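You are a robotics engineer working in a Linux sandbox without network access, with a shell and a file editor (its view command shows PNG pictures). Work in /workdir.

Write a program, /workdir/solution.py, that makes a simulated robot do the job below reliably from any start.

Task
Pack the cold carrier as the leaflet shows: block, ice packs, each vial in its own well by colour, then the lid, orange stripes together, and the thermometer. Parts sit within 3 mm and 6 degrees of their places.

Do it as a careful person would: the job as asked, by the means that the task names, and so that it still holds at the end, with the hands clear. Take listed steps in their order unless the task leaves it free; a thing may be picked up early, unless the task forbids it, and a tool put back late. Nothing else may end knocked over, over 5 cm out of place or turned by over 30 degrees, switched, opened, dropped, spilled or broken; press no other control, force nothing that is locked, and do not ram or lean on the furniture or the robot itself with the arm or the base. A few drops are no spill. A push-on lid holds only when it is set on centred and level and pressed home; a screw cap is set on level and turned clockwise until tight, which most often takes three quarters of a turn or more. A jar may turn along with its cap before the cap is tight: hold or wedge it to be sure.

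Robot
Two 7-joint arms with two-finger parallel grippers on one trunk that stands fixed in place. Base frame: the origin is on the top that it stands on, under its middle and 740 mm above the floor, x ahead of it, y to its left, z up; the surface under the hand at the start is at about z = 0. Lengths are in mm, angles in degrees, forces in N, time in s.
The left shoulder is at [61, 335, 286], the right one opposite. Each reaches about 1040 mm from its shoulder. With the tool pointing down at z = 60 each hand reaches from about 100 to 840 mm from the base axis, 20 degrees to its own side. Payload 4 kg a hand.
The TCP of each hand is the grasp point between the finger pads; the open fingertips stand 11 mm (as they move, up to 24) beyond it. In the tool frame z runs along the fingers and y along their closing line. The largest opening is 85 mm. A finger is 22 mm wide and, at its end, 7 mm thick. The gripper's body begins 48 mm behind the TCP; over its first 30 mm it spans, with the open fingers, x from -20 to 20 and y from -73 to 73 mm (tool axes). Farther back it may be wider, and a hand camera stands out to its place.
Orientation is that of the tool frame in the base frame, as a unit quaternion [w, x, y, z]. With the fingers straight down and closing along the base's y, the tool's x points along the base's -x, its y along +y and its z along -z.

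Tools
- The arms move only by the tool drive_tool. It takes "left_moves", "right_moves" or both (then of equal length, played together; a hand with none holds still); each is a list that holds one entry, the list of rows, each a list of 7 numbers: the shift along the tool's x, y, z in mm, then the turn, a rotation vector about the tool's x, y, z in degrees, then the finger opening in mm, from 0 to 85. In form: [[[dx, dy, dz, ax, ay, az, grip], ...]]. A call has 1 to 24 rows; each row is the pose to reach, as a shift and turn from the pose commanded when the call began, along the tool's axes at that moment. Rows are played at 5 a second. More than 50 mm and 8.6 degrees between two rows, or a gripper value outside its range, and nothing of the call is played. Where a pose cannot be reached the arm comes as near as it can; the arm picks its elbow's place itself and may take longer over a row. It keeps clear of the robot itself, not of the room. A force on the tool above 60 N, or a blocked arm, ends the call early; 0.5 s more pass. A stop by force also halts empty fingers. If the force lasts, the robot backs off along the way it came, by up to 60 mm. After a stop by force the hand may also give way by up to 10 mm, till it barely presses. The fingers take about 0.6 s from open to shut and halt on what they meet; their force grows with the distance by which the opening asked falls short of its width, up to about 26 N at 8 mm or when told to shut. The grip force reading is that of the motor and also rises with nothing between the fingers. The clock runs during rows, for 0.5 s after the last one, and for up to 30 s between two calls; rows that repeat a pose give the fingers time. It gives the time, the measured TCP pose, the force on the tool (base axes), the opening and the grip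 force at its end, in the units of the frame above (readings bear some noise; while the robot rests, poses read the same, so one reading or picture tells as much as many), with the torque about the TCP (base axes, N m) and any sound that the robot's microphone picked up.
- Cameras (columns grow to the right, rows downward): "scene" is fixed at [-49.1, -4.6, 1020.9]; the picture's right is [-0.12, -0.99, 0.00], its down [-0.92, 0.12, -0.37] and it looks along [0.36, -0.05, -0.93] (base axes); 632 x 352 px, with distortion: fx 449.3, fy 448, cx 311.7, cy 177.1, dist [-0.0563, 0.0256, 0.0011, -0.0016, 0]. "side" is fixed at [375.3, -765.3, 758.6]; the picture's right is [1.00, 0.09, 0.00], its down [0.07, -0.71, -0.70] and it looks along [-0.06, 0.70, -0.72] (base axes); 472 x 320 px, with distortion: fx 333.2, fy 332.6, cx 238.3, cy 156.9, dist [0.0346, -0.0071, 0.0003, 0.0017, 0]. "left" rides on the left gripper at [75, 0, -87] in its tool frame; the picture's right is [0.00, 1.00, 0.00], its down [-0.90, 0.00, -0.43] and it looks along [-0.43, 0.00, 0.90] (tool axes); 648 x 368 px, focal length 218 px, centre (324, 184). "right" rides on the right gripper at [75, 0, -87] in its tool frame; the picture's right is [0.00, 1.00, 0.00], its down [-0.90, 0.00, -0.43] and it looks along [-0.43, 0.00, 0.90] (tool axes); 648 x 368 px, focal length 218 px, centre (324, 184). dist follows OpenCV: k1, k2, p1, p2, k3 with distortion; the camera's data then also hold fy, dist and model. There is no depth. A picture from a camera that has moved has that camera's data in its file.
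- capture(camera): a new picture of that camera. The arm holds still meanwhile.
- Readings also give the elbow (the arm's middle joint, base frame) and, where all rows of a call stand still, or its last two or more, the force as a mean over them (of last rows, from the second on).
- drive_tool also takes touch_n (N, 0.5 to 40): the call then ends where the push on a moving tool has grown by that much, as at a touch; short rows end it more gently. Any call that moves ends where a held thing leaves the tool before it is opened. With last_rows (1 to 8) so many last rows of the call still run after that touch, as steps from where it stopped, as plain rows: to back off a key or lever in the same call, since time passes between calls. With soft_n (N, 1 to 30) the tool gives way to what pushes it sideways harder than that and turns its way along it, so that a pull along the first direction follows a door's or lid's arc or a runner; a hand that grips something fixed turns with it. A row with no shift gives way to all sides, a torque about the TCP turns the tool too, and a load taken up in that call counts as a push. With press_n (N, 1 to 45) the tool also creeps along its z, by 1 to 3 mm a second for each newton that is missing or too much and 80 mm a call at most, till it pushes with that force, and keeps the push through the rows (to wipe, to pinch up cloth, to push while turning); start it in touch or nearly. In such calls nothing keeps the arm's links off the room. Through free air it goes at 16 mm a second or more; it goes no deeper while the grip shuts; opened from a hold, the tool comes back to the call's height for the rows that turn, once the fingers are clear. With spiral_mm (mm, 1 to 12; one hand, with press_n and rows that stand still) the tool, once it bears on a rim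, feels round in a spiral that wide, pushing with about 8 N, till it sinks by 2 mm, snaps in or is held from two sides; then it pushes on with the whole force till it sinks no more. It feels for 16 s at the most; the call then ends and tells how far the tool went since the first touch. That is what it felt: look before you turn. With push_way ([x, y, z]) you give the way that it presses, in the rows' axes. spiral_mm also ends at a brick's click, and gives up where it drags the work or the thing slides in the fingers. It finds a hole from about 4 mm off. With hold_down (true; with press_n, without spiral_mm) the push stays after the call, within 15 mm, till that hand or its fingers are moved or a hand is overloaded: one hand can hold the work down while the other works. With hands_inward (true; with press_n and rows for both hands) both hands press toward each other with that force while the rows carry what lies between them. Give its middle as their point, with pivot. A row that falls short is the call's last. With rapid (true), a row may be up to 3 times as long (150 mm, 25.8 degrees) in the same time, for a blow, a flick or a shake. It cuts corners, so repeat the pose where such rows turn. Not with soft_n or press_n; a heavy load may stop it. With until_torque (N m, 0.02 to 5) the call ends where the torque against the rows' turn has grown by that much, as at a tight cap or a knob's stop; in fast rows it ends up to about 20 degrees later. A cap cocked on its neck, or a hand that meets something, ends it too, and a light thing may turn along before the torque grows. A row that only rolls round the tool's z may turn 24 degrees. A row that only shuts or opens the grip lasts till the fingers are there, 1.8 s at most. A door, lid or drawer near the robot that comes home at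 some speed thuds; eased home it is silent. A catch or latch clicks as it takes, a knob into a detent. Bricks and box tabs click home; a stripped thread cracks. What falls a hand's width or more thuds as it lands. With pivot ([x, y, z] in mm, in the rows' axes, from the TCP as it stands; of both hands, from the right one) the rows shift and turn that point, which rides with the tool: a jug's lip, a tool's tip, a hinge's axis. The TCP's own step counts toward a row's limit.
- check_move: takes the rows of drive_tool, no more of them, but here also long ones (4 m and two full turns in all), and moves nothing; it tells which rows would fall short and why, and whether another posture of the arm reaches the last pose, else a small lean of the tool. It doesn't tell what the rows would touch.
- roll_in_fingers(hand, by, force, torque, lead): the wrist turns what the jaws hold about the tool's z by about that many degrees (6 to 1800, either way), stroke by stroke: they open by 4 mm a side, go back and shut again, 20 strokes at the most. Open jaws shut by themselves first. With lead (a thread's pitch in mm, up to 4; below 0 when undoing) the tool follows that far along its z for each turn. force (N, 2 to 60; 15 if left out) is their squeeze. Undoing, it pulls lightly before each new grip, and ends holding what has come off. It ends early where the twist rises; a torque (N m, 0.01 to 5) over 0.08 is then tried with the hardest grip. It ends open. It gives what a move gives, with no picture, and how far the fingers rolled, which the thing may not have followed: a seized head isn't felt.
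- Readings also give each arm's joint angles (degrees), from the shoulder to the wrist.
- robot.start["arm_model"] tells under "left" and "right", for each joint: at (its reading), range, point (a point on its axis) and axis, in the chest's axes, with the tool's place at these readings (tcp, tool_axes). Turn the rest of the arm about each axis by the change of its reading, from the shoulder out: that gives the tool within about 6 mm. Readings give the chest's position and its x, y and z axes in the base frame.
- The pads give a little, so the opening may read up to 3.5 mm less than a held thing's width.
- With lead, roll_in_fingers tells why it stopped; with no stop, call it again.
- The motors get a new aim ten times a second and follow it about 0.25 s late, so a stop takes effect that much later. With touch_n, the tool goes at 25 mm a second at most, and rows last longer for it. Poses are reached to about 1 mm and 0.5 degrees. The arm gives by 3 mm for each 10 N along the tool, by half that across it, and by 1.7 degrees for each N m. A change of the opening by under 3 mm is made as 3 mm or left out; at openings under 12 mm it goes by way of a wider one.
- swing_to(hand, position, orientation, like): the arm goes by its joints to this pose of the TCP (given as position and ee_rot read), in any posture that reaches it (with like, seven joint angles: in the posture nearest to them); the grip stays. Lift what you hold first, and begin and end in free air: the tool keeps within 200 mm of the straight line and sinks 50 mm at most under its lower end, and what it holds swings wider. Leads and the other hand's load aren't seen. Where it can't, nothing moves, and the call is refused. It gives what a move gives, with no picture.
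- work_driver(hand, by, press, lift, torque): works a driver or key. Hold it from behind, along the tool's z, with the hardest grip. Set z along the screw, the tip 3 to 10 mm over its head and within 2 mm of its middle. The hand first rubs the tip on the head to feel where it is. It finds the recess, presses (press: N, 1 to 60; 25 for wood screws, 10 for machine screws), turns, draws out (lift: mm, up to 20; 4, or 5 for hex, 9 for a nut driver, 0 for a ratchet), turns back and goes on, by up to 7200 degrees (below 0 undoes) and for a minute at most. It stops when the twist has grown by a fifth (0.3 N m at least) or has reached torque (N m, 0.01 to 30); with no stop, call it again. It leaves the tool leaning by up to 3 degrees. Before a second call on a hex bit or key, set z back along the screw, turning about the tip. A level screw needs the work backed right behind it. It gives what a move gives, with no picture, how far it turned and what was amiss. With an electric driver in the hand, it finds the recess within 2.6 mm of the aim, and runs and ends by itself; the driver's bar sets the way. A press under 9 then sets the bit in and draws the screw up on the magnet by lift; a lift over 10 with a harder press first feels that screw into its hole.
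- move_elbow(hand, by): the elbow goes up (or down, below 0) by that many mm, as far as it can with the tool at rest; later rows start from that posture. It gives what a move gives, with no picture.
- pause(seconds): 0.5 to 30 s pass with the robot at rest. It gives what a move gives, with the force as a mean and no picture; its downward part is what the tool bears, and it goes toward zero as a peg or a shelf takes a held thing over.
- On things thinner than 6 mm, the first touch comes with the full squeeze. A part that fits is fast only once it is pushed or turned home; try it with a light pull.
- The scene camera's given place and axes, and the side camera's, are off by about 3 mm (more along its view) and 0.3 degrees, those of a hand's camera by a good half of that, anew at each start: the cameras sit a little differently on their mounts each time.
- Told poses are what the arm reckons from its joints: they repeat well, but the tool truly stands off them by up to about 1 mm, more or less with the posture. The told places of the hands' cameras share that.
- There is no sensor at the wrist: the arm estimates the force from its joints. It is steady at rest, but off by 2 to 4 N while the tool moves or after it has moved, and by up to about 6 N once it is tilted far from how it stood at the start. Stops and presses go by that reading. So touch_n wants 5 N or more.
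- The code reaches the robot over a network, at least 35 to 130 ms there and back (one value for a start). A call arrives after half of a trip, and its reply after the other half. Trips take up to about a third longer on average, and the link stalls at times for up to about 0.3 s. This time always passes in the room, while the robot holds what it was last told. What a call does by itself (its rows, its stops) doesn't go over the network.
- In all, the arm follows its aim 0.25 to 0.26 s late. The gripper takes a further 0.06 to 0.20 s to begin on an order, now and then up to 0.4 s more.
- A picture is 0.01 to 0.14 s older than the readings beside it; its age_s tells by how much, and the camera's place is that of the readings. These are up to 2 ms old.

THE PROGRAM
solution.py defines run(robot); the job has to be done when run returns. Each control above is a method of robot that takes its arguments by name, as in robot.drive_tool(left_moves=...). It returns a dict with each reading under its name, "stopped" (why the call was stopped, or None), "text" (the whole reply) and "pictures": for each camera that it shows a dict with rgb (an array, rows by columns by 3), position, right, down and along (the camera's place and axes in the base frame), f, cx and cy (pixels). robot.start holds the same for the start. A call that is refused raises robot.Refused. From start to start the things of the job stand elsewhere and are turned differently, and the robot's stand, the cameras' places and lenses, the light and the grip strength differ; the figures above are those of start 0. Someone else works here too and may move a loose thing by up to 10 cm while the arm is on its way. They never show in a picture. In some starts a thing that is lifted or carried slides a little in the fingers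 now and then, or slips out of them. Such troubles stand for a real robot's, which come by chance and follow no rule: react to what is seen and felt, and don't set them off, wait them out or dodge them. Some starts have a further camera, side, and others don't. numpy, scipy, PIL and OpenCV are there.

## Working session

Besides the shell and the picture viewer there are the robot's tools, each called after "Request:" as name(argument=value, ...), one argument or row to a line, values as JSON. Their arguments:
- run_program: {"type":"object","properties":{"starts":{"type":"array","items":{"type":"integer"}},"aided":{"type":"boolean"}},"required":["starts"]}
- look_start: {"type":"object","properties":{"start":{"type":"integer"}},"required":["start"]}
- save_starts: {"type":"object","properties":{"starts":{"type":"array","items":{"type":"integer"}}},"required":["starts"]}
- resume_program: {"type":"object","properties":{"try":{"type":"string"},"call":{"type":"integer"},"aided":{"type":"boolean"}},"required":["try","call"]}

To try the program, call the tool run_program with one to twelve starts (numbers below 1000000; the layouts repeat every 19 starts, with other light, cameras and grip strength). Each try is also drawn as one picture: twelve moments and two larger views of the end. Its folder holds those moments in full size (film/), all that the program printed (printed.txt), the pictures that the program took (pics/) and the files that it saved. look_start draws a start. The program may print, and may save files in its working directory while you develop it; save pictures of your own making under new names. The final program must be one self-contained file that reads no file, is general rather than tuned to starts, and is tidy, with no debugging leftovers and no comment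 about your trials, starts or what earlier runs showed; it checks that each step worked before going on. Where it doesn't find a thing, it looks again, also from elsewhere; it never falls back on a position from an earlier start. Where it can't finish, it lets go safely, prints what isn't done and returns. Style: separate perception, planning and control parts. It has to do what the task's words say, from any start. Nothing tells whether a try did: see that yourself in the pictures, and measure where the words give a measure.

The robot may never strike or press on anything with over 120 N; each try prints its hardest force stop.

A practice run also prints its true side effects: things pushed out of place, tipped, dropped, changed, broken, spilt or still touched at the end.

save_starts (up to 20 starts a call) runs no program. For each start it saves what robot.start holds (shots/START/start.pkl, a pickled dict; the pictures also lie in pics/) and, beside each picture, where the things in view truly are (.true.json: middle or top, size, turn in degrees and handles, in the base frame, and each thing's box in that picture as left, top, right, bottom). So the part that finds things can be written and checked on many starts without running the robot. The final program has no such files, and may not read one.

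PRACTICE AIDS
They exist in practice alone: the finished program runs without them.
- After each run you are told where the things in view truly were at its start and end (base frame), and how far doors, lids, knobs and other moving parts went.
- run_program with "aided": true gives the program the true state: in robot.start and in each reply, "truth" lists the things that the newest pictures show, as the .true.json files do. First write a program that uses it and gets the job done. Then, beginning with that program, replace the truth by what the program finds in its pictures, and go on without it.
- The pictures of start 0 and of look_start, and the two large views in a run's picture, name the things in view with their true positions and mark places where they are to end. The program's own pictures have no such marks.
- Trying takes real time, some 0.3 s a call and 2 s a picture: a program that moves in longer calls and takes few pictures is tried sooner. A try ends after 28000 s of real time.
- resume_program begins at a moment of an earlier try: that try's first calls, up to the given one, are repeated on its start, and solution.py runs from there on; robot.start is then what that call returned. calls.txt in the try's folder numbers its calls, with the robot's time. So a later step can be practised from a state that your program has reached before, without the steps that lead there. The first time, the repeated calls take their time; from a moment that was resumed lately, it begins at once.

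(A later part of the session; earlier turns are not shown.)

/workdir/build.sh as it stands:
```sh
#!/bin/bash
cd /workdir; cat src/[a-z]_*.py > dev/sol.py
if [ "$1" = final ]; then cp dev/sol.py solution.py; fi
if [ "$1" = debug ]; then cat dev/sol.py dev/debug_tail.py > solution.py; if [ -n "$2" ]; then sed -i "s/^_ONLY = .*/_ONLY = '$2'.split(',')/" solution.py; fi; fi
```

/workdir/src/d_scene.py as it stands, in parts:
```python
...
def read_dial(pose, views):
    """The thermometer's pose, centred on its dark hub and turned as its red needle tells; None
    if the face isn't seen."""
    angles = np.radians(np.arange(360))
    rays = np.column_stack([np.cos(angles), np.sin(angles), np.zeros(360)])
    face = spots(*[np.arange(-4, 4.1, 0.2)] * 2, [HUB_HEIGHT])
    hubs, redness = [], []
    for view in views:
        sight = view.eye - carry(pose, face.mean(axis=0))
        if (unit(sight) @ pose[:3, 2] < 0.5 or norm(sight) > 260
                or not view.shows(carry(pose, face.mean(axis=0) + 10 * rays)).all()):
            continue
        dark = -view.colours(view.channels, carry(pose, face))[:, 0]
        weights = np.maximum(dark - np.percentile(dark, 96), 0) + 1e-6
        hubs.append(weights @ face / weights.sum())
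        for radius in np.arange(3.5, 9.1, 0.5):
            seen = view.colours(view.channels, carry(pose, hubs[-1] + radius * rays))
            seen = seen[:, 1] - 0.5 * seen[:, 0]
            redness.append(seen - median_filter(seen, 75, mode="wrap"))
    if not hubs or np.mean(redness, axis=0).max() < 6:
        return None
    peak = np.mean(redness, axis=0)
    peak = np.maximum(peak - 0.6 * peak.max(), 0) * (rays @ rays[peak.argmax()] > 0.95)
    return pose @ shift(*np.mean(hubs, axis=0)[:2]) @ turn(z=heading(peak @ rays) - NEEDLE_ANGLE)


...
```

View /workdir/view/a.png

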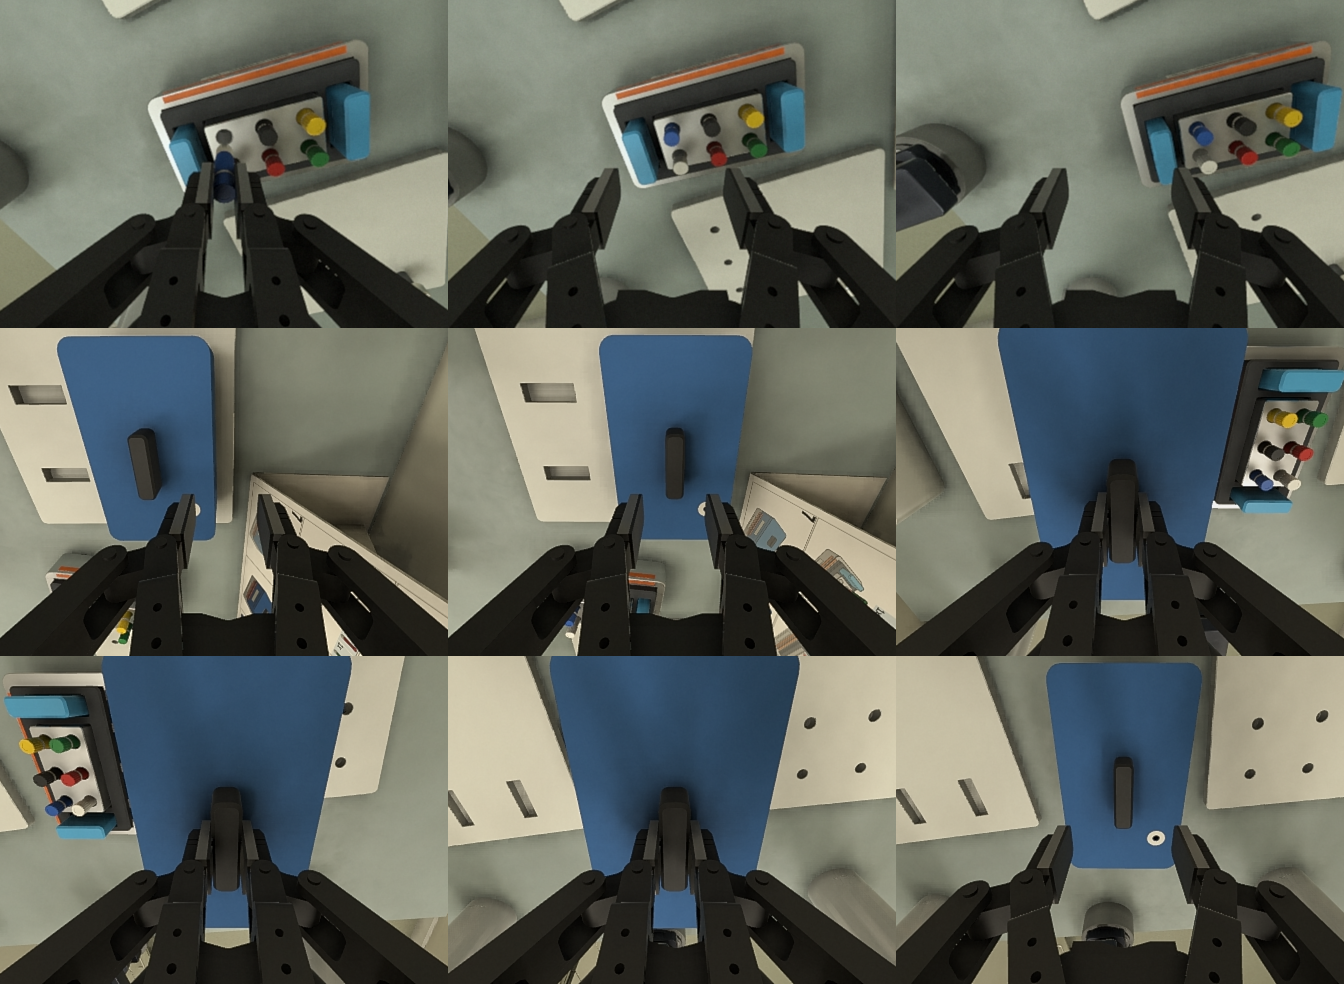

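```bash
cd /workdir; sed -i 's/np.mean(redness, axis=0).max() < 6:/np.mean(redness, axis=0).max() < 5:/' src/d_scene.py; ./build.sh debug
```

```text
(no output)
```

Request:
run_program(
  starts=[165,166,167,168,169,170],
  aided=true,
)

```text
start 165: the program ran to its end; ended at 486 s after 404 calls; force stops 0; side effects: none; picture: runs/038_start165/film.png
truly, at the start (base frame, mm): cold carrier base middle [335.0, -64.0, 26.0], turned 174.0 degrees; cold block middle [462.0, -268.0, 37.0], turned -90.0 degrees; cold carrier lid middle [441.0, 210.0, 63.0], turned -88.0 degrees; frozen vial middle [362.0, -233.0, 29.0], turned -90.0 degrees; frozen vial middle [362.0, -308.0, 29.0], turned -90.0 degrees; frozen vial middle [356.0, -471.0, 25.0], turned 39.0 degrees; frozen vial middle [297.0, -233.0, 29.0], turned -90.0 degrees; frozen vial middle [297.0, -308.0, 29.0], turned -90.0 degrees; frozen vial middle [177.0, -431.0, 25.0], turned 128.0 degrees; ice pack middle [299.0, 255.0, 37.0], turned -88.0 degrees; ice pack middle [303.0, 155.0, 37.0], turned -88.0 degrees; dial thermometer middle [462.0, -383.0, 28.0], turned -90.0 degrees; vial board middle [387.0, -308.0, 19.0], turned -90.0 degrees; cold carrier leaflet middle [644.0, -50.0, 133.0], turned -90.0 degrees; ice pack board middle [381.0, 208.0, 8.0], turned -88.0 degrees
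truly, at the end (base frame, mm): cold carrier base middle [335.0, -64.0, 26.0], turned 174.0 degrees; cold block middle [335.0, -64.0, 45.0], turned -6.0 degrees; cold carrier lid middle [336.0, -64.0, 89.0], turned 173.0 degrees; frozen vial middle [337.0, -50.0, 65.0], turned -61.0 degrees; frozen vial middle [303.0, -46.0, 65.0], turned -51.0 degrees; frozen vial middle [367.0, -81.0, 65.0], turned 97.0 degrees; frozen vial middle [334.0, -78.0, 65.0], turned -80.0 degrees; frozen vial middle [300.0, -75.0, 65.0], turned -76.0 degrees; frozen vial middle [370.0, -53.0, 65.0], turned -138.0 degrees; ice pack middle [267.0, -58.0, 49.0], turned 173.0 degrees; ice pack middle [403.0, -72.0, 49.0], turned 173.0 degrees; dial thermometer middle [276.0, -92.0, 102.0], turned 173.0 degrees; teal t-shirt middle [404.0, 480.0, 49.0], its own corners (two of the hem, then the upper outer ends) [[413.0, 387.0, 10.0], [385.0, 490.0, 7.0], [534.0, 399.0, 17.0], [344.0, 412.0, 6.0]], the middle of its top edge [436.0, 589.0, 10.0], 12% lying open; laundry basket middle [427.0, 488.0, 43.0], turned 0.0 degrees; vial board middle [387.0, -308.0, 19.0], turned -90.0 degrees
The carrier is packed.
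calls 404 time 486.1 cpu 78

start 166: the program ran to its end; ended at 506 s after 430 calls; force stops 0; side effects: none; picture: runs/038_start166/film.png
truly, at the start (base frame, mm): cold carrier base middle [189.0, 149.0, 26.0], turned 99.0 degrees; cold block middle [397.0, -82.0, 37.0], turned -76.0 degrees; cold carrier lid middle [347.0, 408.0, 63.0], turned -90.0 degrees; frozen vial middle [262.0, -33.0, 29.0], turned -90.0 degrees; frozen vial middle [262.0, -108.0, 29.0], turned -90.0 degrees; frozen vial middle [262.0, -183.0, 29.0], turned -90.0 degrees; frozen vial middle [197.0, -33.0, 29.0], turned -90.0 degrees; frozen vial middle [197.0, -108.0, 29.0], turned -90.0 degrees; frozen vial middle [76.0, -186.0, 25.0], turned 153.0 degrees; ice pack middle [207.0, 458.0, 37.0], turned -90.0 degrees; ice pack middle [207.0, 358.0, 37.0], turned -90.0 degrees; dial thermometer middle [362.0, -183.0, 28.0], turned -90.0 degrees; cold carrier leaflet middle [544.0, 150.0, 133.0], turned -90.0 degrees; teal t-shirt middle [304.0, 680.0, 49.0], its own corners (two of the hem, then the upper outer ends) [[313.0, 587.0, 10.0], [285.0, 690.0, 7.0], [434.0, 599.0, 17.0], [244.0, 612.0, 6.0]], the middle of its top edge [336.0, 789.0, 10.0], 12% lying open; laundry basket middle [327.0, 688.0, 43.0], turned 0.0 degrees; vial board middle [287.0, -108.0, 19.0], turned -90.0 degrees
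truly, at the end (base frame, mm): cold carrier base middle [189.0, 149.0, 26.0], turned 99.0 degrees; cold block middle [189.0, 149.0, 45.0], turned -81.0 degrees; cold carrier lid middle [190.0, 149.0, 89.0], turned 99.0 degrees; frozen vial middle [203.0, 151.0, 65.0], turned -94.0 degrees; frozen vial middle [198.0, 185.0, 65.0], turned -98.0 degrees; frozen vial middle [180.0, 113.0, 65.0], turned -82.0 degrees; frozen vial middle [175.0, 147.0, 65.0], turned -73.0 degrees; frozen vial middle [171.0, 180.0, 65.0], turned -77.0 degrees; frozen vial middle [209.0, 118.0, 65.0], turned 134.0 degrees; ice pack middle [178.0, 215.0, 49.0], turned -80.0 degrees; ice pack middle [200.0, 82.0, 49.0], turned -81.0 degrees; dial thermometer middle [148.0, 199.0, 102.0], turned 99.0 degrees; teal t-shirt middle [304.0, 680.0, 49.0], its own corners (two of the hem, then the upper outer ends) [[313.0, 587.0, 10.0], [285.0, 690.0, 7.0], [434.0, 599.0, 17.0], [244.0, 612.0, 6.0]], the middle of its top edge [336.0, 789.0, 10.0], 12% lying open; laundry basket middle [327.0, 688.0, 43.0], turned 0.0 degrees; ice pack board middle [287.0, 408.0, 8.0], turned -90.0 degrees
The carrier is packed.
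calls 430 time 505.5 cpu 82

start 167: the program ran to its end; ended at 484 s after 404 calls; force stops 0; side effects: none; picture: runs/038_start167/film.png
truly, at the start (base frame, mm): cold carrier base middle [359.0, -86.0, 26.0], turned -2.0 degrees; cold block middle [462.0, -268.0, 37.0], turned -90.0 degrees; cold carrier lid middle [447.0, 208.0, 63.0], turned -90.0 degrees; frozen vial middle [362.0, -233.0, 29.0], turned -90.0 degrees; frozen vial middle [362.0, -308.0, 29.0], turned -90.0 degrees; frozen vial middle [362.0, -383.0, 29.0], turned -90.0 degrees; frozen vial middle [297.0, -233.0, 29.0], turned -90.0 degrees; frozen vial middle [297.0, -308.0, 29.0], turned -90.0 degrees; frozen vial middle [362.0, -467.0, 25.0], turned 2.0 degrees; ice pack middle [307.0, 258.0, 37.0], turned -90.0 degrees; ice pack middle [307.0, 158.0, 37.0], turned -90.0 degrees; dial thermometer middle [462.0, -383.0, 28.0], turned -90.0 degrees; vial board middle [387.0, -308.0, 19.0], turned -90.0 degrees; ice pack board middle [387.0, 208.0, 8.0], turned -90.0 degrees; cold carrier leaflet middle [643.0, -63.0, 133.0], turned -89.0 degrees
truly, at the end (base frame, mm): cold carrier base middle [359.0, -86.0, 26.0], turned -2.0 degrees; cold block middle [359.0, -86.0, 45.0], turned -3.0 degrees; cold carrier lid middle [359.0, -85.0, 89.0], turned -2.0 degrees; frozen vial middle [358.0, -100.0, 65.0], turned -30.0 degrees; frozen vial middle [393.0, -102.0, 65.0], turned -57.0 degrees; frozen vial middle [325.0, -70.0, 65.0], turned -61.0 degrees; frozen vial middle [359.0, -72.0, 65.0], turned -77.0 degrees; frozen vial middle [393.0, -74.0, 65.0], turned -60.0 degrees; frozen vial middle [324.0, -98.0, 65.0], turned 53.0 degrees; ice pack middle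 [427.0, -89.0, 49.0], turned 178.0 degrees; ice pack middle [291.0, -83.0, 49.0], turned 178.0 degrees; dial thermometer middle [416.0, -53.0, 102.0], turned -2.0 degrees; teal t-shirt middle [404.0, 480.0, 49.0], its own corners (two of the hem, then the upper outer ends) [[413.0, 387.0, 10.0], [385.0, 490.0, 7.0], [534.0, 399.0, 17.0], [344.0, 412.0, 6.0]], the middle of its top edge [436.0, 589.0, 10.0], 12% lying open; laundry basket middle [427.0, 488.0, 43.0], turned 0.0 degrees; vial board middle [387.0, -308.0, 19.0], turned -90.0 degrees
The carrier is packed.
calls 404 time 483.5 cpu 81

start 168: the program ran to its end; ended at 597 s after 450 calls; force stops 0; side effects: none; picture: runs/038_start168/film.png
truly, at the start (base frame, mm): cold carrier base middle [395.0, -67.0, 26.0], turned -4.0 degrees; cold block middle [468.0, -281.0, 37.0], turned -76.0 degrees; cold carrier lid middle [447.0, 208.0, 63.0], turned -90.0 degrees; frozen vial middle [353.0, -227.0, 29.0], turned -90.0 degrees; frozen vial middle [353.0, -302.0, 29.0], turned -90.0 degrees; frozen vial middle [353.0, -377.0, 29.0], turned -90.0 degrees; frozen vial middle [288.0, -227.0, 29.0], turned -90.0 degrees; frozen vial middle [288.0, -302.0, 29.0], turned -90.0 degrees; frozen vial middle [330.0, -447.0, 25.0], turned 141.0 degrees; ice pack middle [307.0, 258.0, 37.0], turned -90.0 degrees; ice pack middle [307.0, 158.0, 37.0], turned -90.0 degrees; dial thermometer middle [567.0, -433.0, 24.0], turned 55.0 degrees; vial board middle [378.0, -302.0, 19.0], turned -90.0 degrees; ice pack board middle [387.0, 208.0, 8.0], turned -90.0 degrees; cold carrier leaflet middle [644.0, -50.0, 133.0], turned -90.0 degrees; teal t-shirt middle [404.0, 480.0, 49.0], its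 own corners (two of the hem, then the upper outer ends) [[413.0, 387.0, 10.0], [385.0, 490.0, 7.0], [534.0, 399.0, 17.0], [344.0, 412.0, 6.0]], the middle of its top edge [436.0, 589.0, 10.0], 12% lying open
truly, at the end (base frame, mm): cold carrier base middle [395.0, -67.0, 26.0], turned -4.0 degrees; cold block middle [396.0, -67.0, 45.0], turned -5.0 degrees; cold carrier lid middle [396.0, -67.0, 89.0], turned -5.0 degrees; frozen vial middle [395.0, -80.0, 65.0], turned -68.0 degrees; frozen vial middle [429.0, -83.0, 65.0], turned -67.0 degrees; frozen vial middle [363.0, -49.0, 65.0], turned -58.0 degrees; frozen vial middle [398.0, -52.0, 65.0], turned -70.0 degrees; frozen vial middle [431.0, -55.0, 65.0], turned -73.0 degrees; frozen vial middle [360.0, -78.0, 65.0], turned -113.0 degrees; ice pack middle [463.0, -72.0, 49.0], turned 176.0 degrees; ice pack middle [328.0, -61.0, 49.0], turned 176.0 degrees; dial thermometer middle [455.0, -37.0, 102.0], turned -4.0 degrees; teal t-shirt middle [404.0, 480.0, 49.0], its own corners (two of the hem, then the upper outer ends) [[413.0, 387.0, 10.0], [385.0, 490.0, 7.0], [534.0, 399.0, 17.0], [344.0, 412.0, 6.0]], the middle of its top edge [436.0, 589.0, 10.0], 12% lying open; laundry basket middle [427.0, 488.0, 43.0], turned 0.0 degrees; vial board middle [378.0, -302.0, 19.0], turned -90.0 degrees
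The carrier is packed.
calls 450 time 597.0 cpu 109

start 169: the program ran to its end; ended at 504 s after 405 calls; force stops 0; side effects: none; picture: runs/038_start169/film.png
truly, at the start (base frame, mm): cold carrier base middle [201.0, -31.0, 26.0], turned -33.0 degrees; cold block middle [394.0, -275.0, 37.0], turned 95.0 degrees; cold carrier lid middle [325.0, 232.0, 63.0], turned -92.0 degrees; frozen vial middle [262.0, -233.0, 29.0], turned -90.0 degrees; frozen vial middle [262.0, -308.0, 29.0], turned -90.0 degrees; frozen vial middle [262.0, -383.0, 29.0], turned -90.0 degrees; frozen vial middle [197.0, -233.0, 29.0], turned -90.0 degrees; frozen vial middle [197.0, -308.0, 29.0], turned -90.0 degrees; frozen vial middle [220.0, -446.0, 25.0], turned -9.0 degrees; ice pack middle [206.0, 275.0, 37.0], turned -91.0 degrees; ice pack middle [204.0, 175.0, 37.0], turned -91.0 degrees; dial thermometer middle [362.0, -383.0, 28.0], turned -90.0 degrees; cold carrier leaflet middle [548.0, -65.0, 133.0], turned -90.0 degrees; vial board middle [287.0, -308.0, 19.0], turned -90.0 degrees; ice pack board middle [285.0, 223.0, 8.0], turned -91.0 degrees
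truly, at the end (base frame, mm): cold carrier base middle [201.0, -31.0, 26.0], turned -33.0 degrees; cold block middle [201.0, -31.0, 45.0], turned 147.0 degrees; cold carrier lid middle [202.0, -31.0, 89.0], turned -33.0 degrees; frozen vial middle [193.0, -42.0, 65.0], turned -62.0 degrees; frozen vial middle [222.0, -61.0, 65.0], turned -44.0 degrees; frozen vial middle [180.0, 0.0, 65.0], turned -10.0 degrees; frozen vial middle [208.0, -19.0, 65.0], turned -71.0 degrees; frozen vial middle [238.0, -38.0, 65.0], turned -75.0 degrees; frozen vial middle [165.0, -24.0, 65.0], turned 106.0 degrees; ice pack middle [257.0, -68.0, 49.0], turned -33.0 degrees; ice pack middle [144.0, 5.0, 49.0], turned 147.0 degrees; dial thermometer middle [268.0, -32.0, 102.0], turned -33.0 degrees; teal t-shirt middle [304.0, 480.0, 49.0], its own corners (two of the hem, then the upper outer ends) [[313.0, 387.0, 10.0], [285.0, 490.0, 7.0], [434.0, 399.0, 17.0], [244.0, 412.0, 6.0]], the middle of its top edge [336.0, 589.0, 10.0], 12% lying open; laundry basket middle [327.0, 488.0, 43.0], turned 0.0 degrees; vial board middle [287.0, -308.0, 19.0], turned -90.0 degrees
The carrier is packed.
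calls 405 time 504.4 cpu 89

start 170: the program ran to its end; ended at 557 s after 447 calls; force stops 0; side effects: none; picture: runs/038_start170/film.png
truly, at the start (base frame, mm): cold carrier base middle [328.0, 190.0, 26.0], turned -175.0 degrees; cold block middle [436.0, 20.0, 37.0], turned 97.0 degrees; cold carrier lid middle [447.0, 408.0, 63.0], turned -90.0 degrees; frozen vial middle [362.0, -33.0, 29.0], turned -90.0 degrees; frozen vial middle [362.0, -108.0, 29.0], turned -90.0 degrees; frozen vial middle [362.0, -183.0, 29.0], turned -90.0 degrees; frozen vial middle [297.0, -33.0, 29.0], turned -90.0 degrees; frozen vial middle [297.0, -108.0, 29.0], turned -90.0 degrees; frozen vial middle [297.0, -183.0, 29.0], turned -90.0 degrees; ice pack middle [307.0, 458.0, 37.0], turned -90.0 degrees; ice pack middle [307.0, 358.0, 37.0], turned -90.0 degrees; dial thermometer middle [606.0, -153.0, 24.0], turned -62.0 degrees; ice pack board middle [387.0, 408.0, 8.0], turned -90.0 degrees; vial board middle [387.0, -108.0, 19.0], turned -90.0 degrees; teal t-shirt middle [404.0, 680.0, 49.0], its own corners (two of the hem, then the upper outer ends) [[413.0, 587.0, 10.0], [385.0, 690.0, 7.0], [534.0, 599.0, 17.0], [344.0, 612.0, 6.0]], the middle of its top edge [436.0, 789.0, 10.0], 12% lying open; cold carrier leaflet middle [644.0, 150.0, 133.0], turned -90.0 degrees
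truly, at the end (base frame, mm): cold carrier base middle [328.0, 190.0, 26.0], turned -175.0 degrees; cold block middle [328.0, 190.0, 45.0], turned -175.0 degrees; cold carrier lid middle [328.0, 190.0, 89.0], turned -175.0 degrees; frozen vial middle [327.0, 204.0, 65.0], turned -67.0 degrees; frozen vial middle [294.0, 201.0, 65.0], turned -108.0 degrees; frozen vial middle [364.0, 179.0, 65.0], turned -50.0 degrees; frozen vial middle [330.0, 177.0, 65.0], turned -71.0 degrees; frozen vial middle [296.0, 174.0, 65.0], turned -55.0 degrees; frozen vial middle [361.0, 207.0, 65.0], turned -74.0 degrees; ice pack middle [395.0, 196.0, 49.0], turned -175.0 degrees; ice pack middle [260.0, 184.0, 49.0], turned -175.0 degrees; dial thermometer middle [276.0, 152.0, 102.0], turned -176.0 degrees; teal t-shirt middle [404.0, 680.0, 49.0], its own corners (two of the hem, then the upper outer ends) [[413.0, 587.0, 10.0], [385.0, 690.0, 7.0], [534.0, 599.0, 17.0], [344.0, 612.0, 6.0]], the middle of its top edge [436.0, 789.0, 10.0], 12% lying open; laundry basket middle [427.0, 688.0, 43.0], turned 0.0 degrees; ice pack board middle [387.0, 408.0, 8.0], turned -90.0 degrees
The carrier is packed.
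calls 447 time 557.3 cpu 100
```

```bash
cd /workdir && cat build.sh && ./build.sh final && tail -30 solution.py && wc -l solution.py && awk 'length>100' solution.py | head; grep -n -i -E "debug|pickle|open\(|imwrite|truth" solution.py | head
```

```text
#!/bin/bash
cd /workdir; cat src/[a-z]_*.py > dev/sol.py
if [ "$1" = final ]; then cp dev/sol.py solution.py; fi
if [ "$1" = debug ]; then cat dev/sol.py dev/debug_tail.py > solution.py; if [ -n "$2" ]; then sed -i "s/^_ONLY = .*/_ONLY = '$2'.split(',')/" solution.py; fi; fi
        if arm.load:
            arm.grasp = Grasp(arm.grasp.pose, arm.width, 0)
        if arm.pose[2, 3] < 200:
            arm.rise(60)
        if arm.load:
            ways = list(self.planner.ways_out(arm.hand, arm.aim, arm.load, arm.grasp.width))
            if not ways:
                raise Mishap(f"there is no place for the {arm.load.name}")
            self.set_down(arm, ways[attempt % len(ways)])

    def leave(self):
        """Lets go safely of whatever is still held, and takes the hands away."""
        for arm in self.arms.values():
            with contextlib.suppress(Mishap):
                if arm.load:
                    arm.lower(raised(arm.aim, -arm.aim[2, 3]), 6)
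                    self.let_go(arm, arm.width + 14)
            with contextlib.suppress(Mishap):
                self.park(arm)


def run(robot):
    packer = Packer(robot)
    try:
        packer.pack()
        print("The carrier is packed.")
    except (Mishap, Unfinished) as trouble:
        print(f"Stopped: {trouble}. Not done: {', '.join(packer.undone())}.")
    finally:
        packer.leave()
2219 solution.py
```

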